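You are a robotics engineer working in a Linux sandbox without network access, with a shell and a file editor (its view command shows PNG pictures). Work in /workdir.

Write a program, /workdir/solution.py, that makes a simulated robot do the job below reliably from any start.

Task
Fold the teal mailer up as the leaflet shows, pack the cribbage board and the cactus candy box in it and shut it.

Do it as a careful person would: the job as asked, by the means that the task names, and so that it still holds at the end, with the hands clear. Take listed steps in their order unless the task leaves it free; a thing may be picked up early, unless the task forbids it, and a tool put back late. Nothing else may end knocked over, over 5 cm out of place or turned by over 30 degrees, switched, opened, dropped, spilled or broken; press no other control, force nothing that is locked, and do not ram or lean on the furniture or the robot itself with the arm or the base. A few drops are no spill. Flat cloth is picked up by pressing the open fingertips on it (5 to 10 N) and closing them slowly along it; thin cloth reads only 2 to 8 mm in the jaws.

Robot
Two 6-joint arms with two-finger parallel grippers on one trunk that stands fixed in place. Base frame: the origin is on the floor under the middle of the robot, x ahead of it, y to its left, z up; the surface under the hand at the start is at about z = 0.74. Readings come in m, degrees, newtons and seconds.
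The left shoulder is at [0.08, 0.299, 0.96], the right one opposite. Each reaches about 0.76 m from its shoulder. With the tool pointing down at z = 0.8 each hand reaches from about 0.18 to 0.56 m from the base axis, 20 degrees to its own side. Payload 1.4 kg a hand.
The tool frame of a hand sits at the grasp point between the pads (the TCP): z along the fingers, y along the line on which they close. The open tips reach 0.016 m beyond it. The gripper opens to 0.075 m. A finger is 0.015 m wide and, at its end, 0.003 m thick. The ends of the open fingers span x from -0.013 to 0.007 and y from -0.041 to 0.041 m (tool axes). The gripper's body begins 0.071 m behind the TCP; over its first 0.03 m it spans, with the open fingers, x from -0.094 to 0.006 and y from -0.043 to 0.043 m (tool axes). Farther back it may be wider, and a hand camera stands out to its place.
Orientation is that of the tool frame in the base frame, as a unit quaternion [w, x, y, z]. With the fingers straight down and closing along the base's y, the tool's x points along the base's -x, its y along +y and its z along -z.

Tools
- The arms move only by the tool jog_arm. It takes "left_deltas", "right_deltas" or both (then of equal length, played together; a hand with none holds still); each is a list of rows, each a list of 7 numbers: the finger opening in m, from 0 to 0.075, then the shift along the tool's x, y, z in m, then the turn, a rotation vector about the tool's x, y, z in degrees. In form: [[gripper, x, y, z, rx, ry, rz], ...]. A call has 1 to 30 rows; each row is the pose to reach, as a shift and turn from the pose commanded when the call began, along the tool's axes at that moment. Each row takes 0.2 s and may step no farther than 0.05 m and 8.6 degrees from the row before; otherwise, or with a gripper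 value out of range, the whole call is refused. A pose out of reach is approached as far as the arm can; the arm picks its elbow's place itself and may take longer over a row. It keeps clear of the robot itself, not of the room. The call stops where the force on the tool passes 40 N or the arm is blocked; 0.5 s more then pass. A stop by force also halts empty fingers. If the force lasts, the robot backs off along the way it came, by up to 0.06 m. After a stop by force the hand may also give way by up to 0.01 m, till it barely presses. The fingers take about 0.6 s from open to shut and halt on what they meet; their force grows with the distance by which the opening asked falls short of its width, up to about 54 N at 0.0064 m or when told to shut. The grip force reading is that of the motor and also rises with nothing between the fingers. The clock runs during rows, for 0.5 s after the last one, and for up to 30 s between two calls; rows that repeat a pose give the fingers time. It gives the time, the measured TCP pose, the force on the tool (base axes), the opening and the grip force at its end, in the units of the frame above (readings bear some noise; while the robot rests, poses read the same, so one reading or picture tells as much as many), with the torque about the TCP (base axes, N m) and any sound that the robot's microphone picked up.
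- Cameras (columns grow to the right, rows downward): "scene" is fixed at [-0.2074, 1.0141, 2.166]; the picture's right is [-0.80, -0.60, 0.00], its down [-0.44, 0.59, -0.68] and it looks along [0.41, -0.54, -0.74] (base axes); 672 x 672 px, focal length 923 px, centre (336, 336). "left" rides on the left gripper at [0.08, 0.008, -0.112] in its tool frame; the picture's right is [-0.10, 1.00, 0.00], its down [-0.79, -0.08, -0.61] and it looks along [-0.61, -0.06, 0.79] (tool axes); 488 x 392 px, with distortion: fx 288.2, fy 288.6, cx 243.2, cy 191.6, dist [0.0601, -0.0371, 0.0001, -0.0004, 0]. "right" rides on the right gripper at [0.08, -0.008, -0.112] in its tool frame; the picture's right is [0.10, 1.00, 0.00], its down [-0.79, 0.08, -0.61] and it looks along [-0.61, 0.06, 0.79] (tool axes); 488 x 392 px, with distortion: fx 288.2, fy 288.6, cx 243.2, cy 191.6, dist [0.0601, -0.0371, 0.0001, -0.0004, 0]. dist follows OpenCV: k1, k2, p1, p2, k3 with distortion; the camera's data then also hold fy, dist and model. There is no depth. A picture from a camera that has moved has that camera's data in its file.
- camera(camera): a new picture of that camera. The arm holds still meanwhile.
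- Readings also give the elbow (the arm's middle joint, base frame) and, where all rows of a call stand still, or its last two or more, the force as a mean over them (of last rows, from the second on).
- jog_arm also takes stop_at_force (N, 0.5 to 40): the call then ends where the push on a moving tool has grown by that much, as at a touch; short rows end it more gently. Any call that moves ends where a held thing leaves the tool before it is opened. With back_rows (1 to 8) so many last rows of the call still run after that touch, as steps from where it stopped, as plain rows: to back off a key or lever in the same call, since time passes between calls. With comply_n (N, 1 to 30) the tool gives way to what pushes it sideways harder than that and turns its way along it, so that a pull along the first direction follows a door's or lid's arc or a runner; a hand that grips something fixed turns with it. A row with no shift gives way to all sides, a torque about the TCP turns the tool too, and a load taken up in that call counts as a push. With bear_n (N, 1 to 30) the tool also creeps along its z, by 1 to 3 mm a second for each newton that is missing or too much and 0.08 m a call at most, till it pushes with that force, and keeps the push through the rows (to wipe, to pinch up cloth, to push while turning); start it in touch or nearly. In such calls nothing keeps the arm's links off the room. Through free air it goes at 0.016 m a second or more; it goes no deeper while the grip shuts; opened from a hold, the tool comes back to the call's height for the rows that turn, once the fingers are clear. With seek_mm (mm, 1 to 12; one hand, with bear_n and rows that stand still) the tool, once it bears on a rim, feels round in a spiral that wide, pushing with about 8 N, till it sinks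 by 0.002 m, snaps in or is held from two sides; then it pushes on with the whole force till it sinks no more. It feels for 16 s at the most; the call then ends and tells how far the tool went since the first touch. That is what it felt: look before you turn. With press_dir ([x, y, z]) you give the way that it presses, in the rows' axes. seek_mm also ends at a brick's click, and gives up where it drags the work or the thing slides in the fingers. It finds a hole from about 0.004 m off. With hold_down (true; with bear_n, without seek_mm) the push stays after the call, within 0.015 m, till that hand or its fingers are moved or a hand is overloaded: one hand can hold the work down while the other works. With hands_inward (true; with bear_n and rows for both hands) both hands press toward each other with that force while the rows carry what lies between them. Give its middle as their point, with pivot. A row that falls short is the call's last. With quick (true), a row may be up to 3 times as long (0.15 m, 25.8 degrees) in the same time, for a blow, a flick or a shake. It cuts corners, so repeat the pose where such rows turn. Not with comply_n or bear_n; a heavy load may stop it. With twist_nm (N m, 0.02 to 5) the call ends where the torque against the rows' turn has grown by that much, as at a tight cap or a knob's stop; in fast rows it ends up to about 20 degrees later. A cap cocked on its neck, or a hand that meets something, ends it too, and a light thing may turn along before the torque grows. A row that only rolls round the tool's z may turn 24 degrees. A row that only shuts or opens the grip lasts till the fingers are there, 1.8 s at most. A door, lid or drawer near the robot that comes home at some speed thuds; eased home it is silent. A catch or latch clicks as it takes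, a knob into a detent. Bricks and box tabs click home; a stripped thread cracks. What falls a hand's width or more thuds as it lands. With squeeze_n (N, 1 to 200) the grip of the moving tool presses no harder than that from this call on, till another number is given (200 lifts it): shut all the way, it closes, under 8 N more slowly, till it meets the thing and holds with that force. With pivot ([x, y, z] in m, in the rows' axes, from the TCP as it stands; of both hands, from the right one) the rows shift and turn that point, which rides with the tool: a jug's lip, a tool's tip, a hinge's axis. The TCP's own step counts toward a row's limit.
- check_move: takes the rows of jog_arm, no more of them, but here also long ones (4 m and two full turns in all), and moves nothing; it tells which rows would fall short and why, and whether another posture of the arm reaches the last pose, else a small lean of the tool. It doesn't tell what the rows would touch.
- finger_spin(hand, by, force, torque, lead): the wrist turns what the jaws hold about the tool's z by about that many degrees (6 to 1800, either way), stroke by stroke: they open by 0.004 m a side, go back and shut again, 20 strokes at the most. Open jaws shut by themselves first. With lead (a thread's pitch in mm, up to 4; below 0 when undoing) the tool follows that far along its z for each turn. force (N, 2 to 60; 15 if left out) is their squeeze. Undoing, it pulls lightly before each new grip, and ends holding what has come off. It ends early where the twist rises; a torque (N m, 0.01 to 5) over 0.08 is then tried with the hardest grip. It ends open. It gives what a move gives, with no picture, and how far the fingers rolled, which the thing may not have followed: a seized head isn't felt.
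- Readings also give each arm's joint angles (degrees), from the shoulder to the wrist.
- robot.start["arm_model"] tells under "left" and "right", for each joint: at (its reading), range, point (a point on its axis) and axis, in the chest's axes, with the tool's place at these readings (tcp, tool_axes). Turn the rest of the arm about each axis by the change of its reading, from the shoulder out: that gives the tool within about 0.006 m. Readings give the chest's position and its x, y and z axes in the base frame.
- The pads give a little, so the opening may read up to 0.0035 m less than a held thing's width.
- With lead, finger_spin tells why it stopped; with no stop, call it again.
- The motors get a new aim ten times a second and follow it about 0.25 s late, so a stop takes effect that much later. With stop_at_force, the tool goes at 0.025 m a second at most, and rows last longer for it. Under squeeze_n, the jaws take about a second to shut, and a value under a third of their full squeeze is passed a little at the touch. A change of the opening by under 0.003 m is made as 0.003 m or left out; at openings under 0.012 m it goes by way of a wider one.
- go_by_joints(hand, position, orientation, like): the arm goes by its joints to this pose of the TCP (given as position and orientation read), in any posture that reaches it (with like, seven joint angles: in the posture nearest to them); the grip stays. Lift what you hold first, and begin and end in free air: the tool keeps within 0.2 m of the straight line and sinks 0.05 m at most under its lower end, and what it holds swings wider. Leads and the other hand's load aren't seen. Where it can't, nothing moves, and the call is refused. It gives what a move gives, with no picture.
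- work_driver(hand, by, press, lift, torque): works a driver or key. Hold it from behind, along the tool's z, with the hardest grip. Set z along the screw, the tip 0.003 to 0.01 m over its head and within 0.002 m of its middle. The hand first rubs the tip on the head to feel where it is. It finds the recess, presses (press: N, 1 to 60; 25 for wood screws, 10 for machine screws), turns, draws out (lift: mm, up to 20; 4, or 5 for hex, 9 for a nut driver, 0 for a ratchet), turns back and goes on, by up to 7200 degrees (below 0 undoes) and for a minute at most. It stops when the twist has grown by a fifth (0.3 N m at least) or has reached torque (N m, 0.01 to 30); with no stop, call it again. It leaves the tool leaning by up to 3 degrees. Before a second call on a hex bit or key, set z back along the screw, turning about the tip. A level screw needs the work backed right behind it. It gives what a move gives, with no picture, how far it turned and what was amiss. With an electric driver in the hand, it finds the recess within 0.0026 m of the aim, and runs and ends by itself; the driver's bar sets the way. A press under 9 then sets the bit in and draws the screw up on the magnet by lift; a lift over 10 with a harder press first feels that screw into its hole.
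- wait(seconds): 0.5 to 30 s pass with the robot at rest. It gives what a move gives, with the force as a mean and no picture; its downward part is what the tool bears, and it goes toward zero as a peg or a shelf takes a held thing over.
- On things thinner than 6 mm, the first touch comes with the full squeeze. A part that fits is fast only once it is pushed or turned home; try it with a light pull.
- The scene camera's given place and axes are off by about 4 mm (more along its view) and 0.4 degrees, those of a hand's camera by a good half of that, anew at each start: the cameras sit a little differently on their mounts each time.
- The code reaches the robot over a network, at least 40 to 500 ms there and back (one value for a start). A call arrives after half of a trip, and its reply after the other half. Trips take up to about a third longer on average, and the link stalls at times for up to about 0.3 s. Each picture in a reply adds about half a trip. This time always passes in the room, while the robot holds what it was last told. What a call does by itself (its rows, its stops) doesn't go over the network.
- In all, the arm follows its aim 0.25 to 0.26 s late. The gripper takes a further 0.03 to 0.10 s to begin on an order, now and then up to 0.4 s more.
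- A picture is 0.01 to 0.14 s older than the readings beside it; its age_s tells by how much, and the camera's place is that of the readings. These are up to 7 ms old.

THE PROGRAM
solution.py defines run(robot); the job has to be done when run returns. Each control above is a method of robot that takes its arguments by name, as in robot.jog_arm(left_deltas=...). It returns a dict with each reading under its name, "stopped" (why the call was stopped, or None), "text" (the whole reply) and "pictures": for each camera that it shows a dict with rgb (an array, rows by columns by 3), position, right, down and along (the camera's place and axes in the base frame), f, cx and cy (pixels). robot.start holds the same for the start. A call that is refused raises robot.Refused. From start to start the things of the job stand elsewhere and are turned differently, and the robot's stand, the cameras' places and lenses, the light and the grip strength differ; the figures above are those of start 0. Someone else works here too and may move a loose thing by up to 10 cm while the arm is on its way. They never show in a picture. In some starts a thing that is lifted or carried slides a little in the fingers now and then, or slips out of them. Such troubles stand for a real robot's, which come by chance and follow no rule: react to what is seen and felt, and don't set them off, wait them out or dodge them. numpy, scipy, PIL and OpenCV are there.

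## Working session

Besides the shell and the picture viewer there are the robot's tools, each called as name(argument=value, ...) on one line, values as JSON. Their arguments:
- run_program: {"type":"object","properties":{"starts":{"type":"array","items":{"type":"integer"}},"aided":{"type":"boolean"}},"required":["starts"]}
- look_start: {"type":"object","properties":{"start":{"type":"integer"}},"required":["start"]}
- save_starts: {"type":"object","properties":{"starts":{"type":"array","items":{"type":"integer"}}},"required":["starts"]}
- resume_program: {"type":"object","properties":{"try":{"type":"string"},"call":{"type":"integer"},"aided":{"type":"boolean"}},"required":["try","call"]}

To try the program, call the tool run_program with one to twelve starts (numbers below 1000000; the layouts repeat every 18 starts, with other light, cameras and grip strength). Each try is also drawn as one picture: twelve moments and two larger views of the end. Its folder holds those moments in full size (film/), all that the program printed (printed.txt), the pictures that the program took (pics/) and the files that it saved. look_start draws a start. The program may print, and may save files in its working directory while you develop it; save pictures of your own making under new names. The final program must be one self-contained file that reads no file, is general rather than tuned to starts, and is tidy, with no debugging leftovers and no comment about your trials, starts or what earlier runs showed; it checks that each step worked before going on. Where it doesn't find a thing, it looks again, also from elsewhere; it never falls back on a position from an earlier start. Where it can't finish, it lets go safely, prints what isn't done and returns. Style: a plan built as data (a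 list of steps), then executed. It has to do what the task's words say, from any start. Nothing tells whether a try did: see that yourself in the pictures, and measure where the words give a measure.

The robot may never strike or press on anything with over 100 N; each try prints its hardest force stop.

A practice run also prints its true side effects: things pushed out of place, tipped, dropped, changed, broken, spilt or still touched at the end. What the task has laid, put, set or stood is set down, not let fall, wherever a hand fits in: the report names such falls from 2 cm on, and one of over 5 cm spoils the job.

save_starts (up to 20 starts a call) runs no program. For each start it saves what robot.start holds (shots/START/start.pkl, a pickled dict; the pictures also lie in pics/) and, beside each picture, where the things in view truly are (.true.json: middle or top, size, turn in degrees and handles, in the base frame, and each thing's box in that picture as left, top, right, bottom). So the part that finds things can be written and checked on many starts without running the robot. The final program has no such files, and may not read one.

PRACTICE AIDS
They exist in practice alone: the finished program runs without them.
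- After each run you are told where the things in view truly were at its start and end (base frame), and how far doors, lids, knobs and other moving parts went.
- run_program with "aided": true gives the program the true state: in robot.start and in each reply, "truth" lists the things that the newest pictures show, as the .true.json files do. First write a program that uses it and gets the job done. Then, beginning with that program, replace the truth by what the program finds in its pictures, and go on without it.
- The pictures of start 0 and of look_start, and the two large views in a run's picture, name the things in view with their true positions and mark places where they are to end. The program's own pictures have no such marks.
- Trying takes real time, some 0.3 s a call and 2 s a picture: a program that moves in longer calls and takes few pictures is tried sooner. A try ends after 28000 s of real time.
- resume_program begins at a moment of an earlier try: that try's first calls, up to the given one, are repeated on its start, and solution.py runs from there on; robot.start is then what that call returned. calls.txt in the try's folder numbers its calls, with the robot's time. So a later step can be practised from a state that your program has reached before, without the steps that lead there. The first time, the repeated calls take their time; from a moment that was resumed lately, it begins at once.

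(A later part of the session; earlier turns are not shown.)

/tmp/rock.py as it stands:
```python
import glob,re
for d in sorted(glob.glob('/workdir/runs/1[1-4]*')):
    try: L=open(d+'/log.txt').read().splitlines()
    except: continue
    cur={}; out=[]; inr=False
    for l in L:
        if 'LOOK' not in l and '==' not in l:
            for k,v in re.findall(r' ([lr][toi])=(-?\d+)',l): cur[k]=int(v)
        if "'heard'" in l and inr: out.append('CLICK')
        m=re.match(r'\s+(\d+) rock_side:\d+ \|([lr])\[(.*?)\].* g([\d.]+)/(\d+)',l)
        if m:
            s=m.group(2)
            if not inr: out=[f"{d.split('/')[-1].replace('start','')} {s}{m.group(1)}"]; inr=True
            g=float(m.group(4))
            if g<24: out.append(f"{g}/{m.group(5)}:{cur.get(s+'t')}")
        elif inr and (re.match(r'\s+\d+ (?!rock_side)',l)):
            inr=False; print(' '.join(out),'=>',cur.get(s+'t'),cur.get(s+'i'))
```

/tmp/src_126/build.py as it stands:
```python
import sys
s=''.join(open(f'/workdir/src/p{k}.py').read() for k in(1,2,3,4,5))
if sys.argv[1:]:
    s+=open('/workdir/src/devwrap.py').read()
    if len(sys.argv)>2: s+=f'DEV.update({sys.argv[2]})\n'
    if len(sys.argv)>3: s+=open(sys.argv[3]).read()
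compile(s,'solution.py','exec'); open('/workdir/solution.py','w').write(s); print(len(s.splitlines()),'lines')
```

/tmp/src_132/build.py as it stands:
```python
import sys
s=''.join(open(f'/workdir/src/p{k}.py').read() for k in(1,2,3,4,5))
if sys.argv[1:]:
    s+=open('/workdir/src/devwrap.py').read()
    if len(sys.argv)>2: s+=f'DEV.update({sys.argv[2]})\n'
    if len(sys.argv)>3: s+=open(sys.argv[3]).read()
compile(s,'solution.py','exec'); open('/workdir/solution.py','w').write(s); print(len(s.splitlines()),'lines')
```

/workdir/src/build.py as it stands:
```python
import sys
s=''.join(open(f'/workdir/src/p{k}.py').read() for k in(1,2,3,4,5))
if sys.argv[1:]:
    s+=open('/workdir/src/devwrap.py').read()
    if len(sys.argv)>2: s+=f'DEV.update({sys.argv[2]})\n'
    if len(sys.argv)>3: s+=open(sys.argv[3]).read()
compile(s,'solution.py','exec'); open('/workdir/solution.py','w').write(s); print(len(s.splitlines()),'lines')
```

resume_program(try="138_start116", call=630, aided=true)

```text
start 116: the program ran to its end; ended at 921 s after 111 calls; force stops 0; side effects: prize box left back ear is still touched; picture: runs/151_start116/film.png
truly, at the start (base frame, m): teal mailer middle [0.292, 0.074, 0.741], turned -88.0 degrees; cribbage board middle [0.526, 0.346, 0.748], turned -117.0 degrees; teal mailer inside top [0.296, 0.074, 0.743], turned -88.0 degrees; cactus candy box middle [0.349, -0.303, 0.749], turned 143.0 degrees; teal mailer right wall top middle [0.298, -0.081, 0.741], turned to -0.0 degrees (shut 90.0, open 0.0); teal mailer right inner wall middle [0.3, -0.115, 0.741], turned to -0.0 degrees (shut 90.0, open 0.0); teal mailer right outer wall middle [0.297, -0.046, 0.741], turned to -0.0 degrees (shut 90.0, open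 0.0); teal mailer right front ear middle [0.215, -0.037, 0.741], turned to -0.0 degrees (shut 90.0, open 0.0); teal mailer right back ear middle [0.378, -0.03, 0.741], turned to 0.0 degrees (shut 90.0, open 0.0); teal mailer front wall middle [0.21, 0.071, 0.741], turned to 0.0 degrees (shut 90.0, open 0.0); teal mailer back wall middle [0.376, 0.077, 0.741], turned to -0.0 degrees (shut 90.0, open 0.0); teal mailer right lid wing middle [0.461, -0.02, 0.741], turned to 0.0 degrees (shut 90.0, open 0.0); teal mailer left inner wall middle [0.285, 0.263, 0.741], turned to -0.0 degrees (shut 90.0, open 0.0); teal mailer left wall top middle [0.287, 0.229, 0.741], turned to -0.0 degrees (shut 90.0, open 0.0); teal mailer lid middle [0.457, 0.08, 0.741], turned to -0.0 degrees (shut 90.0, open 0.0); teal mailer left front ear middle [0.207, 0.178, 0.741], turned to -0.0 degrees (shut 90.0, open 0.0)
truly, at the end (base frame, m): teal mailer middle [0.39, 0.057, 0.742], turned -100.0 degrees; teal mailer inside top [0.394, 0.056, 0.743], turned -100.0 degrees; cactus candy box middle [0.328, -0.411, 0.749], turned -180.0 degrees; teal mailer left back ear middle [0.457, 0.154, 0.771], turned to 4.9 degrees (shut 90.0, open 0.0); teal mailer left lid wing middle [0.456, 0.147, 0.854], turned to 1.1 degrees (shut 90.0, open 0.0); teal mailer left outer wall middle [0.411, 0.175, 0.742], turned to 0.8 degrees (shut 90.0, open 0.0); teal mailer left wall top middle [0.417, 0.21, 0.742], turned to 1.1 degrees (shut 90.0, open 0.0); teal mailer left inner wall middle [0.423, 0.243, 0.744], turned to 0.7 degrees (shut 90.0, open 0.0); teal mailer left front ear middle [0.357, 0.172, 0.772], turned to -0.9 degrees (shut 90.0, open 0.0); teal mailer back wall middle [0.44, 0.048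, 0.773], turned to 90.8 degrees (shut 90.0, open 0.0); teal mailer lid middle [0.439, 0.048, 0.854], turned to 0.3 degrees (shut 90.0, open 0.0); teal mailer front wall middle [0.339, 0.066, 0.773], turned to 88.5 degrees (shut 90.0, open 0.0); teal mailer right wall top middle [0.375, -0.027, 0.804], turned to 92.1 degrees (shut 90.0, open 0.0); teal mailer right outer wall middle [0.375, -0.03, 0.773], turned to 89.6 degrees (shut 90.0, open 0.0); teal mailer right lid wing middle [0.421, -0.05, 0.854], turned to 0.8 degrees (shut 90.0, open 0.0); mailer leaflet middle [0.575, -0.359, 0.873], turned -95.0 degrees
truly, parts that move: teal mailer right wall top turns from 90 (shut) to 0 (open) degrees: -0 at the start, -0 to 95.2 on the way, 92.1 at the end; teal mailer right inner wall turns from 90 (shut) to 0 (open) degrees: -0 at the start, -0.1 to 108.6 on the way, 87.3 at the end; teal mailer right outer wall turns from 90 (shut) to 0 (open) degrees: -0 at the start, -0.8 to 90.6 on the way, 89.6 at the end; teal mailer right front ear turns from 90 (shut) to 0 (open) degrees: -0 at the start, -11.5 to 148.8 on the way, 89.4 at the end; teal mailer right back ear turns from 90 (shut) to 0 (open) degrees: 0 at the start, -6.2 to 148.2 on the way, 89.5 at the end; teal mailer front wall turns from 90 (shut) to 0 (open) degrees: 0 at the start, 0 to 142 on the way, 88.5 at the end; teal mailer back wall turns from 90 (shut) to 0 (open) degrees: -0 at the start, -0.1 to 138.9 on the way, 90.8 at the end; teal mailer right lid wing turns from 90 (shut) to 0 (open) degrees: 0 at the start, 0 to 1.1 on the way, 0.8 at the end
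stopped
box[387 62 -100] err[-3 5 -0] fr=87 ba=89 li=2 lbe=3 rfe=90 rbe=90 ro=89 rt=88(92) ri=91(87)
```

```bash
cd /workdir; for r in 148 149 150 151; do ./sm $r; done; sed -i "s#runs/1\[1-4\]\*#runs/1[1-9][0-9]_*#" /tmp/rock.py; python3 /tmp/rock.py | tail -6 | cut -c1-220
```

```text
148_start114 t=640 real=178 cpu=17 rRsw393 b398 <click478> pRt491 fLbe514
149_start134 t=716 real=124 cpu=13 rRsw417 <click486> pRt501 fLbe524
150_start152 t=573 real=101 cpu=13 rRsw396 <click475> pRt488 fLbe511
151_start116 t=921 real=109 cpu=13 rRsw630 b635 {LEAFLET [3 1 0] between None and 646} <click705> pRt718 fLbe741
149_134 r486 13.5/1:78 CLICK 9.5/4:78 9.5/4:85 9.5/4:85 => 85 95
149_134 r498 => 85 95
150_152 r467 11.4/4:70 12.7/1:70 9.9/4:79 CLICK 9.7/2:79 => 79 101
150_152 r485 => 79 101
151_116 r701 11.1/5:69 9.9/2:76 CLICK 8.4/58:81 8.4/58:81 => 81 99
151_116 r715 => 81 99
```

```bash
cd /workdir; python3 src/build.py; awk 'length>120{print FILENAME": "FNR}' src/p?.py; mkdir -p /tmp/src_152; cp src/*.py /tmp/src_152/
```

```text
2396 lines
```

run_program(starts=[218,219,220,221,222,223,224,225,226,227,228,229])

```text
start 218: the program ran to its end; ended at 1312 s after 999 calls; force stops 1, the hardest at 40 N; side effects: none; picture: runs/152_start218/film.png
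truly, at the start (base frame, m): teal mailer middle [0.257, 0.151, 0.741], turned -120.0 degrees; cribbage board middle [0.412, 0.395, 0.748], turned 127.0 degrees; teal mailer inside top [0.261, 0.149, 0.743], turned -120.0 degrees; cactus candy box middle [0.369, -0.272, 0.749], turned -40.0 degrees; teal mailer left wall top middle [0.335, 0.285, 0.741], turned to -0.0 degrees (shut 90.0, open 0.0); teal mailer left inner wall middle [0.351, 0.314, 0.741], turned to -0.0 degrees (shut 90.0, open 0.0); teal mailer left outer wall middle [0.317, 0.254, 0.741], turned to -0.0 degrees (shut 90.0, open 0.0); teal mailer left back ear middle [0.382, 0.203, 0.741], turned to 0.0 degrees (shut 90.0, open 0.0); teal mailer right back ear middle [0.274, 0.017, 0.741], turned to 0.0 degrees (shut 90.0, open 0.0); teal mailer left front ear middle [0.24, 0.284, 0.741], turned to -0.0 degrees (shut 90.0, open 0.0); teal mailer right lid wing middle [0.349, -0.018, 0.741], turned to 0.0 degrees (shut 90.0, open 0.0); teal mailer right outer wall middle [0.197, 0.047, 0.741], turned to -0.0 degrees (shut 90.0, open 0.0); teal mailer right wall top middle [0.18, 0.016, 0.741], turned to -0.0 degrees (shut 90.0, open 0.0); teal mailer right inner wall middle [0.163, -0.013, 0.741], turned to -0.0 degrees (shut 90.0, open 0.0); teal mailer left lid wing middle [0.449, 0.155, 0.741], turned to 0.0 degrees (shut 90.0, open 0.0); teal mailer back wall middle [0.329, 0.109, 0.741], turned to -0.0 degrees (shut 90.0, open 0.0)
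truly, at the end (base frame, m): teal mailer left wall top middle [0.365, 0.14, 0.804], turned to 91.0 degrees (shut 90.0, open 0.0); teal mailer left outer wall middle [0.365, 0.143, 0.773], turned to 89.6 degrees (shut 90.0, open 0.0); teal mailer left lid wing middle [0.366, 0.132, 0.779], turned to 89.2 degrees (shut 90.0, open 0.0); teal mailer left inner wall middle [0.365, 0.136, 0.774], turned to 88.3 degrees (shut 90.0, open 0.0); teal mailer lid middle [0.364, 0.054, 0.802], turned to 91.4 degrees (shut 90.0, open 0.0); teal mailer front wall middle [0.312, 0.055, 0.773], turned to 89.2 degrees (shut 90.0, open 0.0); teal mailer tuck flap middle [0.315, 0.055, 0.772], turned to 88.2 degrees (shut 90.0, open 0.0); mailer leaflet middle [0.589, -0.275, 0.873], turned -90.0 degrees; teal mailer right wall top middle [0.363, -0.031, 0.804], turned to 91.4 degrees (shut 90.0, open 0.0); teal mailer right outer wall middle [0.363, -0.034, 0.773], turned to 89.6 degrees (shut 90.0, open 0.0); teal mailer back wall middle [0.414, 0.054, 0.773], turned to 91.2 degrees (shut 90.0, open 0.0); teal mailer right inner wall middle [0.363, -0.027, 0.774], turned to 88.0 degrees (shut 90.0, open 0.0); teal mailer right lid wing middle [0.364, -0.023, 0.779], turned to 89.0 degrees (shut 90.0, open 0.0)
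truly, parts that move: teal mailer left wall top turns from 90 (shut) to 0 (open) degrees: -0 at the start, -0.1 to 99.1 on the way, 91 at the end; teal mailer left inner wall turns from 90 (shut) to 0 (open) degrees: -0 at the start, -0 to 107.7 on the way, 88.3 at the end; teal mailer left outer wall turns from 90 (shut) to 0 (open) degrees: -0 at the start, -0 to 90.4 on the way, 89.6 at the end; teal mailer left back ear turns from 90 (shut) to 0 (open) degrees: 0 at the start, -8.8 to 148.9 on the way, 89.5 at the end; teal mailer right back ear turns from 90 (shut) to 0 (open) degrees: 0 at the start, -5.1 to 151.1 on the way, 89.4 at the end; teal mailer left front ear turns from 90 (shut) to 0 (open) degrees: -0 at the start, -12.1 to 148.3 on the way, 89.4 at the end; teal mailer right lid wing turns from 90 (shut) to 0 (open) degrees: 0 at the start, 0 to 149.7 on the way, 89 at the end; teal mailer right outer wall turns from 90 (shut) to 0 (open) degrees: -0 at the start, -0 to 90.6 on the way, 89.6 at the end
find the mailer and the items
put the cribbage board aside
put the candy box aside
slide the blank into place
slide the blank into place
lift the front wall
lift the front wall
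lift the front wall
lift the front wall
raise the front wall
  a move was stopped: stopped in row 2 (left hand): the force on the tool passed its limit at 40 N (the readings are from after the stop); the commanded pose is now the measured one
raise the front wall
make the front wall stay up
raise the back wall
make the back wall stay up
fold the right back ear in
fold the right front ear in
roll the right side wall over
press the right tab home
fold the left back ear in
fold the left front ear in
roll the left side wall over
press the left tab home
pack the cribbage board
  the cribbage board is not in the hand
pack the cribbage board
pack the candy box
  a move was stopped: stopped in row 5 (right hand): the held thing left the tool; the commanded pose is now the measured one
  the candy box is not in the hand
pack the candy box
fold the lid's left wing in
fold the lid's right wing in
bend the tuck flap
shut the lid
the mailer is packed and shut

start 219: the program ran to its end; ended at 1194 s after 959 calls; force stops 0; side effects: none; picture: runs/152_start219/film.png
truly, at the start (base frame, m): teal mailer middle [0.34, 0.192, 0.741], turned -153.0 degrees; cribbage board middle [0.514, 0.361, 0.748], turned -156.0 degrees; teal mailer inside top [0.342, 0.188, 0.743], turned -153.0 degrees; cactus candy box middle [0.28, -0.259, 0.749], turned 154.0 degrees; teal mailer right lid wing middle [0.325, 0.0, 0.741], turned to 0.0 degrees (shut 90.0, open 0.0); teal mailer right back ear middle [0.281, 0.071, 0.741], turned to 0.0 degrees (shut 90.0, open 0.0); teal mailer right wall top middle [0.202, 0.122, 0.741], turned to -0.0 degrees (shut 90.0, open 0.0); teal mailer lid middle [0.414, 0.045, 0.741], turned to -0.0 degrees (shut 90.0, open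 0.0); teal mailer right inner wall middle [0.171, 0.107, 0.741], turned to -0.0 degrees (shut 90.0, open 0.0); teal mailer right outer wall middle [0.233, 0.138, 0.741], turned to -0.0 degrees (shut 90.0, open 0.0); teal mailer back wall middle [0.377, 0.118, 0.741], turned to -0.0 degrees (shut 90.0, open 0.0); teal mailer tuck flap middle [0.449, -0.024, 0.741], turned to -0.0 degrees (shut 90.0, open 0.0); teal mailer right front ear middle [0.207, 0.216, 0.741], turned to -0.0 degrees (shut 90.0, open 0.0); teal mailer front wall middle [0.303, 0.266, 0.741], turned to 0.0 degrees (shut 90.0, open 0.0); teal mailer left lid wing middle [0.503, 0.09, 0.741], turned to 0.0 degrees (shut 90.0, open 0.0); teal mailer left front ear middle [0.399, 0.313, 0.741], turned to -0.0 degrees (shut 90.0, open 0.0)
truly, at the end (base frame, m): teal mailer left wall top middle [0.355, 0.142, 0.804], turned to 93.8 degrees (shut 90.0, open 0.0); teal mailer left outer wall middle [0.355, 0.145, 0.773], turned to 89.6 degrees (shut 90.0, open 0.0); teal mailer left lid wing middle [0.357, 0.133, 0.779], turned to 90.3 degrees (shut 90.0, open 0.0); teal mailer left inner wall middle [0.355, 0.138, 0.773], turned to 85.5 degrees (shut 90.0, open 0.0); teal mailer lid middle [0.355, 0.056, 0.802], turned to 91.4 degrees (shut 90.0, open 0.0); mailer leaflet middle [0.577, -0.32, 0.873], turned -93.0 degrees; teal mailer front wall middle [0.303, 0.056, 0.773], turned to 89.2 degrees (shut 90.0, open 0.0); teal mailer tuck flap middle [0.306, 0.056, 0.772], turned to 88.2 degrees (shut 90.0, open 0.0); teal mailer right wall top middle [0.355, -0.029, 0.805], turned to 89.4 degrees (shut 90.0, open 0.0); teal mailer back wall middle [0.406, 0.056, 0.773], turned to 91.2 degrees (shut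 90.0, open 0.0); teal mailer right outer wall middle [0.355, -0.032, 0.773], turned to 89.6 degrees (shut 90.0, open 0.0); teal mailer right inner wall middle [0.355, -0.025, 0.774], turned to 90.0 degrees (shut 90.0, open 0.0)
truly, parts that move: teal mailer right lid wing turns from 90 (shut) to 0 (open) degrees: 0 at the start, 0 to 151.9 on the way, 89.6 at the end; teal mailer right back ear turns from 90 (shut) to 0 (open) degrees: 0 at the start, -4.6 to 151.3 on the way, 89.4 at the end; teal mailer right wall top turns from 90 (shut) to 0 (open) degrees: -0 at the start, -0 to 92.6 on the way, 89.4 at the end; teal mailer lid turns from 90 (shut) to 0 (open) degrees: -0 at the start, -4.4 to 91.5 on the way, 91.4 at the end; teal mailer right inner wall turns from 90 (shut) to 0 (open) degrees: -0 at the start, -0.1 to 110.5 on the way, 90 at the end; teal mailer right outer wall turns from 90 (shut) to 0 (open) degrees: -0 at the start, -0 to 91.2 on the way, 89.6 at the end; teal mailer back wall turns from 90 (shut) to 0 (open) degrees: -0 at the start, -0.1 to 137.9 on the way, 91.2 at the end; teal mailer tuck flap turns from 90 (shut) to 0 (open) degrees: -0 at the start, -0 to 133.8 on the way, 88.2 at the end
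find the mailer and the items
put the cribbage board aside
put the candy box aside
slide the blank into place
slide the blank into place
lift the front wall
lift the front wall
lift the front wall
lift the front wall
raise the front wall
make the front wall stay up
raise the back wall
make the back wall stay up
fold the right back ear in
fold the right front ear in
roll the right side wall over
press the right tab home
fold the left back ear in
fold the left front ear in
roll the left side wall over
press the left tab home
pack the cribbage board
pack the candy box
  a move was stopped: stopped in row 4 (right hand): the held thing left the tool; the commanded pose is now the measured one
  the candy box is not in the hand
pack the candy box
fold the lid's left wing in
fold the lid's right wing in
bend the tuck flap
shut the lid
the mailer is packed and shut

start 220: the program ran to its end; ended at 1161 s after 974 calls; force stops 1, the hardest at 40 N; side effects: none; picture: runs/152_start220/film.png
truly, at the start (base frame, m): teal mailer middle [0.313, 0.138, 0.741], turned -118.0 degrees; cribbage board middle [0.38, 0.414, 0.748], turned -111.0 degrees; teal mailer inside top [0.317, 0.137, 0.743], turned -118.0 degrees; cactus candy box middle [0.4, -0.275, 0.749], turned 27.0 degrees; teal mailer left front ear middle [0.292, 0.272, 0.741], turned to -0.0 degrees (shut 90.0, open 0.0); mailer leaflet middle [0.613, -0.265, 0.873], turned -84.0 degrees; teal mailer left inner wall middle [0.403, 0.305, 0.741], turned to -0.0 degrees (shut 90.0, open 0.0); teal mailer left wall top middle [0.387, 0.275, 0.741], turned to -0.0 degrees (shut 90.0, open 0.0); teal mailer left outer wall middle [0.37, 0.244, 0.741], turned to -0.0 degrees (shut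 90.0, open 0.0); teal mailer front wall middle [0.241, 0.178, 0.741], turned to 0.0 degrees (shut 90.0, open 0.0); teal mailer right inner wall middle [0.224, -0.028, 0.741], turned to -0.0 degrees (shut 90.0, open 0.0); teal mailer right lid wing middle [0.411, -0.027, 0.741], turned to 0.0 degrees (shut 90.0, open 0.0)
truly, at the end (base frame, m): teal mailer left wall top middle [0.358, 0.134, 0.804], turned to 93.1 degrees (shut 90.0, open 0.0); teal mailer left outer wall middle [0.358, 0.137, 0.773], turned to 89.6 degrees (shut 90.0, open 0.0); teal mailer left lid wing middle [0.359, 0.126, 0.779], turned to 89.3 degrees (shut 90.0, open 0.0); teal mailer left inner wall middle [0.357, 0.13, 0.773], turned to 86.3 degrees (shut 90.0, open 0.0); teal mailer lid middle [0.355, 0.049, 0.802], turned to 91.3 degrees (shut 90.0, open 0.0); teal mailer front wall middle [0.303, 0.051, 0.773], turned to 89.2 degrees (shut 90.0, open 0.0); teal mailer tuck flap middle [0.306, 0.05, 0.772], turned to 88.3 degrees (shut 90.0, open 0.0); teal mailer right wall top middle [0.353, -0.036, 0.804], turned to 92.2 degrees (shut 90.0, open 0.0); teal mailer right outer wall middle [0.353, -0.04, 0.773], turned to 89.6 degrees (shut 90.0, open 0.0); teal mailer right inner wall middle [0.353, -0.032, 0.774], turned to 87.2 degrees (shut 90.0, open 0.0); teal mailer right lid wing middle [0.354, -0.028, 0.779], turned to 89.0 degrees (shut 90.0, open 0.0); teal mailer back wall middle [0.406, 0.048, 0.773], turned to 91.2 degrees (shut 90.0, open 0.0); mailer leaflet middle [0.613, -0.265, 0.873], turned -84.0 degrees
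truly, parts that move: teal mailer left front ear turns from 90 (shut) to 0 (open) degrees: -0 at the start, -10.4 to 150.4 on the way, 89.4 at the end; teal mailer left inner wall turns from 90 (shut) to 0 (open) degrees: -0 at the start, -0 to 109.6 on the way, 86.3 at the end; teal mailer left wall top turns from 90 (shut) to 0 (open) degrees: -0 at the start, -0.1 to 99.1 on the way, 93.1 at the end; teal mailer left outer wall turns from 90 (shut) to 0 (open) degrees: -0 at the start, -0 to 90.4 on the way, 89.6 at the end; teal mailer front wall turns from 90 (shut) to 0 (open) degrees: 0 at the start, 0 to 141.5 on the way, 89.2 at the end; teal mailer right inner wall turns from 90 (shut) to 0 (open) degrees: -0 at the start, -0.1 to 111.5 on the way, 87.2 at the end; teal mailer right lid wing turns from 90 (shut) to 0 (open) degrees: 0 at the start, 0 to 149.9 on the way, 89 at the end; teal mailer left back ear turns from 90 (shut) to 0 (open) degrees: 0 at the start, -9.2 to 146.6 on the way, 89.5 at the end
find the mailer and the items
put the candy box aside
slide the blank into place
  a move was stopped: stopped in row 15 (left hand): the force on the tool passed its limit at 40 N (the readings are from after the stop); the commanded pose is now the measured one
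slide the blank into place
slide the blank into place
lift the front wall
lift the front wall
lift the front wall
lift the front wall
lift the front wall
raise the front wall
make the front wall stay up
raise the back wall
make the back wall stay up
fold the right back ear in
fold the right front ear in
roll the right side wall over
press the right tab home
fold the left back ear in
fold the left front ear in
roll the left side wall over
press the left tab home
pack the cribbage board
pack the candy box
  a move was stopped: stopped in row 11 (right hand): the held thing left the tool; the commanded pose is now the measured one
  the candy box is not in the hand
pack the candy box
fold the lid's left wing in
fold the lid's right wing in
bend the tuck flap
shut the lid
the mailer is packed and shut

start 221: the program ran to its end; ended at 1075 s after 956 calls; force stops 0; side effects: none; picture: runs/152_start221/film.png
truly, at the start (base frame, m): teal mailer middle [0.484, 0.18, 0.741], turned 169.0 degrees; cribbage board middle [0.334, 0.357, 0.748], turned -169.0 degrees; teal mailer inside top [0.483, 0.176, 0.743], turned 169.0 degrees; cactus candy box middle [0.335, -0.272, 0.749], turned -49.0 degrees; teal mailer right lid wing middle [0.354, 0.038, 0.741], turned to 0.0 degrees (shut 90.0, open 0.0); teal mailer right back ear middle [0.362, 0.12, 0.741], turned to 0.0 degrees (shut 90.0, open 0.0); teal mailer tuck flap middle [0.437, -0.058, 0.741], turned to -0.0 degrees (shut 90.0, open 0.0); teal mailer right inner wall middle [0.298, 0.216, 0.741], turned to -0.0 degrees (shut 90.0, open 0.0); teal mailer lid middle [0.452, 0.018, 0.741], turned to -0.0 degrees (shut 90.0, open 0.0); teal mailer right wall top middle [0.332, 0.21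, 0.741], turned to -0.0 degrees (shut 90.0, open 0.0); teal mailer right front ear middle [0.394, 0.281, 0.741], turned to -0.0 degrees (shut 90.0, open 0.0); teal mailer right outer wall middle [0.366, 0.203, 0.741], turned to -0.0 degrees (shut 90.0, open 0.0); teal mailer back wall middle [0.468, 0.098, 0.741], turned to -0.0 degrees (shut 90.0, open 0.0); teal mailer front wall middle [0.499, 0.261, 0.741], turned to 0.0 degrees (shut 90.0, open 0.0); teal mailer left lid wing middle [0.55, 0.0, 0.741], turned to 0.0 degrees (shut 90.0, open 0.0); teal mailer left back ear middle [0.574, 0.079, 0.741], turned to 0.0 degrees (shut 90.0, open 0.0)
truly, at the end (base frame, m): teal mailer left wall top middle [0.369, 0.131, 0.804], turned to 90.8 degrees (shut 90.0, open 0.0); teal mailer left outer wall middle [0.369, 0.135, 0.773], turned to 89.6 degrees (shut 90.0, open 0.0); teal mailer left inner wall middle [0.369, 0.127, 0.774], turned to 88.6 degrees (shut 90.0, open 0.0); teal mailer left lid wing middle [0.37, 0.123, 0.779], turned to 91.0 degrees (shut 90.0, open 0.0); mailer leaflet middle [0.568, -0.353, 0.873], turned -84.0 degrees; teal mailer lid middle [0.367, 0.046, 0.802], turned to 91.4 degrees (shut 90.0, open 0.0); teal mailer front wall middle [0.314, 0.048, 0.773], turned to 89.2 degrees (shut 90.0, open 0.0); teal mailer tuck flap middle [0.317, 0.048, 0.772], turned to 88.2 degrees (shut 90.0, open 0.0); teal mailer right wall top middle [0.364, -0.039, 0.804], turned to 92.8 degrees (shut 90.0, open 0.0); teal mailer right outer wall middle [0.364, -0.042, 0.773], turned to 89.6 degrees (shut 90.0, open 0.0); teal mailer back wall middle [0.417, 0.045, 0.773], turned to 91.2 degrees (shut 90.0, open 0.0); teal mailer right inner wall middle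 [0.364, -0.035, 0.774], turned to 86.5 degrees (shut 90.0, open 0.0); teal mailer right lid wing middle [0.365, -0.03, 0.779], turned to 91.8 degrees (shut 90.0, open 0.0)
truly, parts that move: teal mailer right lid wing turns from 90 (shut) to 0 (open) degrees: 0 at the start, 0 to 154.9 on the way, 91.8 at the end; teal mailer right back ear turns from 90 (shut) to 0 (open) degrees: 0 at the start, -5.3 to 159.6 on the way, 89.4 at the end; teal mailer tuck flap turns from 90 (shut) to 0 (open) degrees: -0 at the start, -0 to 132.8 on the way, 88.2 at the end; teal mailer right inner wall turns from 90 (shut) to 0 (open) degrees: -0 at the start, -0.2 to 106.9 on the way, 86.5 at the end; teal mailer lid turns from 90 (shut) to 0 (open) degrees: -0 at the start, -4.5 to 91.5 on the way, 91.4 at the end; teal mailer right wall top turns from 90 (shut) to 0 (open) degrees: -0 at the start, -0.1 to 94.8 on the way, 92.8 at the end; teal mailer right front ear turns from 90 (shut) to 0 (open) degrees: -0 at the start, -8.2 to 152.8 on the way, 89.5 at the end; teal mailer right outer wall turns from 90 (shut) to 0 (open) degrees: -0 at the start, -1.1 to 90.8 on the way, 89.6 at the end
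find the mailer and the items
put the cribbage board aside
put the candy box aside
slide the blank into place
slide the blank into place
slide the blank into place
lift the front wall
lift the front wall
lift the front wall
lift the front wall
lift the front wall
raise the front wall
make the front wall stay up
raise the back wall
make the back wall stay up
fold the right back ear in
fold the right front ear in
roll the right side wall over
press the right tab home
fold the left back ear in
fold the left front ear in
roll the left side wall over
press the left tab home
pack the cribbage board
pack the candy box
fold the lid's left wing in
fold the lid's right wing in
bend the tuck flap
shut the lid
the mailer is packed and shut

start 222: the program ran to its end; ended at 1255 s after 902 calls; force stops 0; side effects: none; picture: runs/152_start222/film.png
truly, at the start (base frame, m): teal mailer middle [0.421, 0.165, 0.741], turned -108.0 degrees; cribbage board middle [0.591, 0.437, 0.748], turned -14.0 degrees; teal mailer inside top [0.425, 0.164, 0.743], turned -108.0 degrees; cactus candy box middle [0.406, -0.287, 0.749], turned 176.0 degrees; teal mailer left front ear middle [0.376, 0.292, 0.741], turned to -0.0 degrees (shut 90.0, open 0.0); mailer leaflet middle [0.645, -0.301, 0.873], turned -84.0 degrees; teal mailer left inner wall middle [0.479, 0.345, 0.741], turned to -0.0 degrees (shut 90.0, open 0.0); teal mailer left wall top middle [0.469, 0.313, 0.741], turned to -0.0 degrees (shut 90.0, open 0.0); teal mailer left outer wall middle [0.458, 0.28, 0.741], turned to -0.0 degrees (shut 90.0, open 0.0); teal mailer front wall middle [0.343, 0.19, 0.741], turned to 0.0 degrees (shut 90.0, open 0.0)
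truly, at the end (base frame, m): teal mailer left wall top middle [0.372, 0.134, 0.804], turned to 91.6 degrees (shut 90.0, open 0.0); teal mailer left outer wall middle [0.372, 0.137, 0.773], turned to 89.6 degrees (shut 90.0, open 0.0); teal mailer left lid wing middle [0.373, 0.126, 0.779], turned to 89.0 degrees (shut 90.0, open 0.0); teal mailer left inner wall middle [0.372, 0.13, 0.774], turned to 87.8 degrees (shut 90.0, open 0.0); teal mailer lid middle [0.367, 0.049, 0.802], turned to 91.5 degrees (shut 90.0, open 0.0); teal mailer front wall middle [0.315, 0.052, 0.773], turned to 89.2 degrees (shut 90.0, open 0.0); teal mailer tuck flap middle [0.318, 0.052, 0.772], turned to 88.1 degrees (shut 90.0, open 0.0); teal mailer right wall top middle [0.362, -0.036, 0.804], turned to 93.1 degrees (shut 90.0, open 0.0); teal mailer right outer wall middle [0.362, -0.04, 0.773], turned to 89.6 degrees (shut 90.0, open 0.0); teal mailer right inner wall middle [0.362, -0.032, 0.773], turned to 86.2 degrees (shut 90.0, open 0.0); teal mailer right lid wing middle [0.364, -0.027, 0.779], turned to 91.9 degrees (shut 90.0, open 0.0); teal mailer back wall middle [0.418, 0.046, 0.773], turned to 91.2 degrees (shut 90.0, open 0.0); mailer leaflet middle [0.645, -0.301, 0.873], turned -84.0 degrees
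truly, parts that move: teal mailer left front ear turns from 90 (shut) to 0 (open) degrees: -0 at the start, -8.6 to 149.9 on the way, 89.4 at the end; teal mailer left inner wall turns from 90 (shut) to 0 (open) degrees: -0 at the start, -0 to 109.1 on the way, 87.8 at the end; teal mailer left wall top turns from 90 (shut) to 0 (open) degrees: -0 at the start, -0.2 to 98.8 on the way, 91.6 at the end; teal mailer left outer wall turns from 90 (shut) to 0 (open) degrees: -0 at the start, -0 to 90.4 on the way, 89.6 at the end; teal mailer front wall turns from 90 (shut) to 0 (open) degrees: 0 at the start, 0 to 140.7 on the way, 89.2 at the end; teal mailer left back ear turns from 90 (shut) to 0 (open) degrees: 0 at the start, -3.1 to 140.7 on the way, 89.5 at the end; teal mailer right front ear turns from 90 (shut) to 0 (open) degrees: -0 at the start, -8.6 to 153.8 on the way, 89.4 at the end; teal mailer back wall turns from 90 (shut) to 0 (open) degrees: -0 at the start, -0 to 137.7 on the way, 91.2 at the end
find the mailer and the items
put the cribbage board aside
put the candy box aside
slide the blank into place
slide the blank into place
lift the front wall
lift the front wall
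lift the front wall
lift the front wall
raise the front wall
make the front wall stay up
raise the back wall
make the back wall stay up
fold the right back ear in
fold the right front ear in
roll the right side wall over
press the right tab home
fold the left back ear in
fold the left front ear in
roll the left side wall over
press the left tab home
pack the cribbage board
pack the candy box
fold the lid's left wing in
fold the lid's right wing in
bend the tuck flap
shut the lid
the mailer is packed and shut

start 223: the program ran to its end; ended at 1073 s after 1056 calls; force stops 1, the hardest at 40 N; side effects: none; picture: runs/152_start223/film.png
truly, at the start (base frame, m): teal mailer middle [0.396, 0.101, 0.741], turned -64.0 degrees; cribbage board middle [0.625, 0.33, 0.748], turned -161.0 degrees; teal mailer inside top [0.399, 0.103, 0.743], turned -64.0 degrees; cactus candy box middle [0.344, -0.185, 0.749], turned 25.0 degrees; teal mailer right front ear middle [0.369, -0.031, 0.741], turned to -0.0 degrees (shut 90.0, open 0.0); teal mailer front wall middle [0.321, 0.065, 0.741], turned to 0.0 degrees (shut 90.0, open 0.0); teal mailer right outer wall middle [0.448, -0.007, 0.741], turned to -0.0 degrees (shut 90.0, open 0.0); teal mailer left front ear middle [0.276, 0.163, 0.741], turned to -0.0 degrees (shut 90.0, open 0.0); teal mailer right wall top middle [0.463, -0.038, 0.741], turned to -0.0 degrees (shut 90.0, open 0.0); teal mailer right inner wall middle [0.478, -0.069, 0.741], turned to -0.0 degrees (shut 90.0, open 0.0); teal mailer left outer wall middle [0.344, 0.209, 0.741], turned to -0.0 degrees (shut 90.0, open 0.0); teal mailer right back ear middle [0.516, 0.04, 0.741], turned to 0.0 degrees (shut 90.0,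 open 0.0); teal mailer back wall middle [0.471, 0.138, 0.741], turned to -0.0 degrees (shut 90.0, open 0.0); teal mailer left wall top middle [0.328, 0.241, 0.741], turned to -0.0 degrees (shut 90.0, open 0.0); teal mailer left inner wall middle [0.314, 0.271, 0.741], turned to -0.0 degrees (shut 90.0, open 0.0); teal mailer left back ear middle [0.422, 0.234, 0.741], turned to 0.0 degrees (shut 90.0, open 0.0)
truly, at the end (base frame, m): teal mailer left wall top middle [0.37, 0.132, 0.804], turned to 93.7 degrees (shut 90.0, open 0.0); teal mailer left outer wall middle [0.37, 0.135, 0.773], turned to 89.6 degrees (shut 90.0, open 0.0); teal mailer left lid wing middle [0.371, 0.124, 0.779], turned to 89.4 degrees (shut 90.0, open 0.0); teal mailer left inner wall middle [0.369, 0.128, 0.773], turned to 85.6 degrees (shut 90.0, open 0.0); teal mailer lid middle [0.367, 0.046, 0.802], turned to 91.4 degrees (shut 90.0, open 0.0); teal mailer right wall top middle [0.364, -0.039, 0.805], turned to 90.1 degrees (shut 90.0, open 0.0); teal mailer front wall middle [0.315, 0.048, 0.773], turned to 89.2 degrees (shut 90.0, open 0.0); teal mailer tuck flap middle [0.318, 0.048, 0.772], turned to 88.2 degrees (shut 90.0, open 0.0); teal mailer right outer wall middle [0.364, -0.042, 0.773], turned to 89.6 degrees (shut 90.0, open 0.0); teal mailer right inner wall middle [0.364, -0.035, 0.774], turned to 89.3 degrees (shut 90.0, open 0.0); teal mailer right lid wing middle [0.366, -0.03, 0.779], turned to 92.5 degrees (shut 90.0, open 0.0); teal mailer back wall middle [0.418, 0.045, 0.773], turned to 91.2 degrees (shut 90.0, open 0.0); mailer leaflet middle [0.68, -0.23, 0.873], turned -85.0 degrees
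truly, parts that move: teal mailer right front ear turns from 90 (shut) to 0 (open) degrees: -0 at the start, -7.7 to 157.2 on the way, 89.4 at the end; teal mailer front wall turns from 90 (shut) to 0 (open) degrees: 0 at the start, 0 to 140.2 on the way, 89.2 at the end; teal mailer right outer wall turns from 90 (shut) to 0 (open) degrees: -0 at the start, -0 to 90.6 on the way, 89.6 at the end; teal mailer left front ear turns from 90 (shut) to 0 (open) degrees: -0 at the start, -7.7 to 154.6 on the way, 89.4 at the end; teal mailer right wall top turns from 90 (shut) to 0 (open) degrees: -0 at the start, -0 to 92.9 on the way, 90.1 at the end; teal mailer right inner wall turns from 90 (shut) to 0 (open) degrees: -0 at the start, -0.1 to 109.3 on the way, 89.3 at the end; teal mailer left outer wall turns from 90 (shut) to 0 (open) degrees: -0 at the start, -0 to 90.4 on the way, 89.6 at the end; teal mailer right back ear turns from 90 (shut) to 0 (open) degrees: 0 at the start, -6.3 to 150.5 on the way, 89.4 at the end
find the mailer and the items
put the cribbage board aside
put the candy box aside
slide the blank into place
lift the front wall
  a move was stopped: stopped in row 1 (left hand): the force on the tool passed its limit at 40 N (the readings are from after the stop); the commanded pose is now the measured one
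slide the blank into place
lift the front wall
lift the front wall
slide the blank into place
lift the front wall
lift the front wall
lift the front wall
lift the front wall
lift the front wall
raise the front wall
make the front wall stay up
raise the back wall
make the back wall stay up
fold the right back ear in
fold the right front ear in
roll the right side wall over
press the right tab home
fold the left back ear in
fold the left front ear in
roll the left side wall over
press the left tab home
pack the cribbage board
pack the candy box
fold the lid's left wing in
fold the lid's right wing in
bend the tuck flap
shut the lid
the mailer is packed and shut

start 224: the program ran to its end; ended at 1041 s after 900 calls; force stops 0; side effects: none; picture: runs/152_start224/film.png
truly, at the start (base frame, m): teal mailer middle [0.292, 0.074, 0.741], turned -88.0 degrees; cribbage board middle [0.526, 0.346, 0.748], turned -117.0 degrees; teal mailer inside top [0.296, 0.074, 0.743], turned -88.0 degrees; cactus candy box middle [0.349, -0.303, 0.749], turned 143.0 degrees; teal mailer right outer wall middle [0.297, -0.046, 0.741], turned to -0.0 degrees (shut 90.0, open 0.0); teal mailer right wall top middle [0.298, -0.081, 0.741], turned to -0.0 degrees (shut 90.0, open 0.0); teal mailer right inner wall middle [0.3, -0.115, 0.741], turned to -0.0 degrees (shut 90.0, open 0.0); teal mailer right front ear middle [0.215, -0.037, 0.741], turned to -0.0 degrees (shut 90.0, open 0.0); teal mailer right back ear middle [0.378, -0.03, 0.741], turned to 0.0 degrees (shut 90.0, open 0.0); teal mailer front wall middle [0.21, 0.071, 0.741], turned to 0.0 degrees (shut 90.0, open 0.0); teal mailer back wall middle [0.376, 0.077, 0.741], turned to -0.0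 degrees (shut 90.0, open 0.0); teal mailer right lid wing middle [0.461, -0.02, 0.741], turned to 0.0 degrees (shut 90.0, open 0.0); teal mailer lid middle [0.457, 0.08, 0.741], turned to -0.0 degrees (shut 90.0, open 0.0); teal mailer left front ear middle [0.207, 0.178, 0.741], turned to -0.0 degrees (shut 90.0, open 0.0); teal mailer left outer wall middle [0.288, 0.194, 0.741], turned to -0.0 degrees (shut 90.0, open 0.0); teal mailer left back ear middle [0.37, 0.184, 0.741], turned to 0.0 degrees (shut 90.0, open 0.0)
truly, at the end (base frame, m): teal mailer left wall top middle [0.366, 0.135, 0.804], turned to 92.9 degrees (shut 90.0, open 0.0); teal mailer left outer wall middle [0.366, 0.138, 0.773], turned to 89.6 degrees (shut 90.0, open 0.0); teal mailer left lid wing middle [0.367, 0.127, 0.779], turned to 89.2 degrees (shut 90.0, open 0.0); teal mailer left inner wall middle [0.366, 0.131, 0.774], turned to 86.4 degrees (shut 90.0, open 0.0); mailer leaflet middle [0.572, -0.36, 0.873], turned -95.0 degrees; teal mailer lid middle [0.366, 0.05, 0.802], turned to 91.2 degrees (shut 90.0, open 0.0); teal mailer front wall middle [0.313, 0.05, 0.773], turned to 89.2 degrees (shut 90.0, open 0.0); teal mailer tuck flap middle [0.316, 0.05, 0.772], turned to 88.4 degrees (shut 90.0, open 0.0); teal mailer right wall top middle [0.365, -0.035, 0.804], turned to 91.0 degrees (shut 90.0, open 0.0); teal mailer right outer wall middle [0.365, -0.039, 0.773], turned to 89.6 degrees (shut 90.0, open 0.0); teal mailer right inner wall middle [0.365, -0.032, 0.774], turned to 88.3 degrees (shut 90.0, open 0.0); teal mailer right lid wing middle [0.366, -0.027, 0.779], turned to 89.7 degrees (shut 90.0, open 0.0); teal mailer back wall middle [0.416, 0.05, 0.773],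 turned to 91.2 degrees (shut 90.0, open 0.0)
truly, parts that move: teal mailer right outer wall turns from 90 (shut) to 0 (open) degrees: -0 at the start, -0 to 90.9 on the way, 89.6 at the end; teal mailer right wall top turns from 90 (shut) to 0 (open) degrees: -0 at the start, -0 to 96.1 on the way, 91 at the end; teal mailer right inner wall turns from 90 (shut) to 0 (open) degrees: -0 at the start, -0.1 to 101.4 on the way, 88.3 at the end; teal mailer right front ear turns from 90 (shut) to 0 (open) degrees: -0 at the start, -11.1 to 159.8 on the way, 89.5 at the end; teal mailer right back ear turns from 90 (shut) to 0 (open) degrees: 0 at the start, -5.4 to 151.3 on the way, 89.4 at the end; teal mailer front wall turns from 90 (shut) to 0 (open) degrees: 0 at the start, 0 to 141.8 on the way, 89.2 at the end; teal mailer back wall turns from 90 (shut) to 0 (open) degrees: -0 at the start, -0 to 138.4 on the way, 91.2 at the end; teal mailer right lid wing turns from 90 (shut) to 0 (open) degrees: 0 at the start, 0 to 151.4 on the way, 89.7 at the end
find the mailer and the items
put the cribbage board aside
put the candy box aside
slide the blank into place
slide the blank into place
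lift the front wall
lift the front wall
lift the front wall
lift the front wall
raise the front wall
make the front wall stay up
raise the back wall
make the back wall stay up
fold the right back ear in
fold the right front ear in
roll the right side wall over
press the right tab home
fold the left back ear in
fold the left front ear in
roll the left side wall over
press the left tab home
pack the cribbage board
pack the candy box
fold the lid's left wing in
fold the lid's right wing in
bend the tuck flap
shut the lid
the mailer is packed and shut

start 225: the program ran to its end; ended at 1102 s after 908 calls; force stops 0; side effects: none; picture: runs/152_start225/film.png
truly, at the start (base frame, m): teal mailer middle [0.457, -0.052, 0.742], turned -71.0 degrees; cribbage board middle [0.681, 0.124, 0.748], turned -23.0 degrees; teal mailer inside top [0.46, -0.051, 0.743], turned -71.0 degrees; cactus candy box middle [0.466, -0.387, 0.749], turned 4.0 degrees; teal mailer left inner wall middle [0.394, 0.126, 0.742], turned to 0.0 degrees (shut 90.0, open 0.0); teal mailer left wall top middle [0.405, 0.094, 0.742], turned to 0.0 degrees (shut 90.0, open 0.0); teal mailer left outer wall middle [0.417, 0.061, 0.742], turned to -0.0 degrees (shut 90.0, open 0.0); teal mailer right front ear middle [0.416, -0.18, 0.742], turned to -0.0 degrees (shut 90.0, open 0.0)
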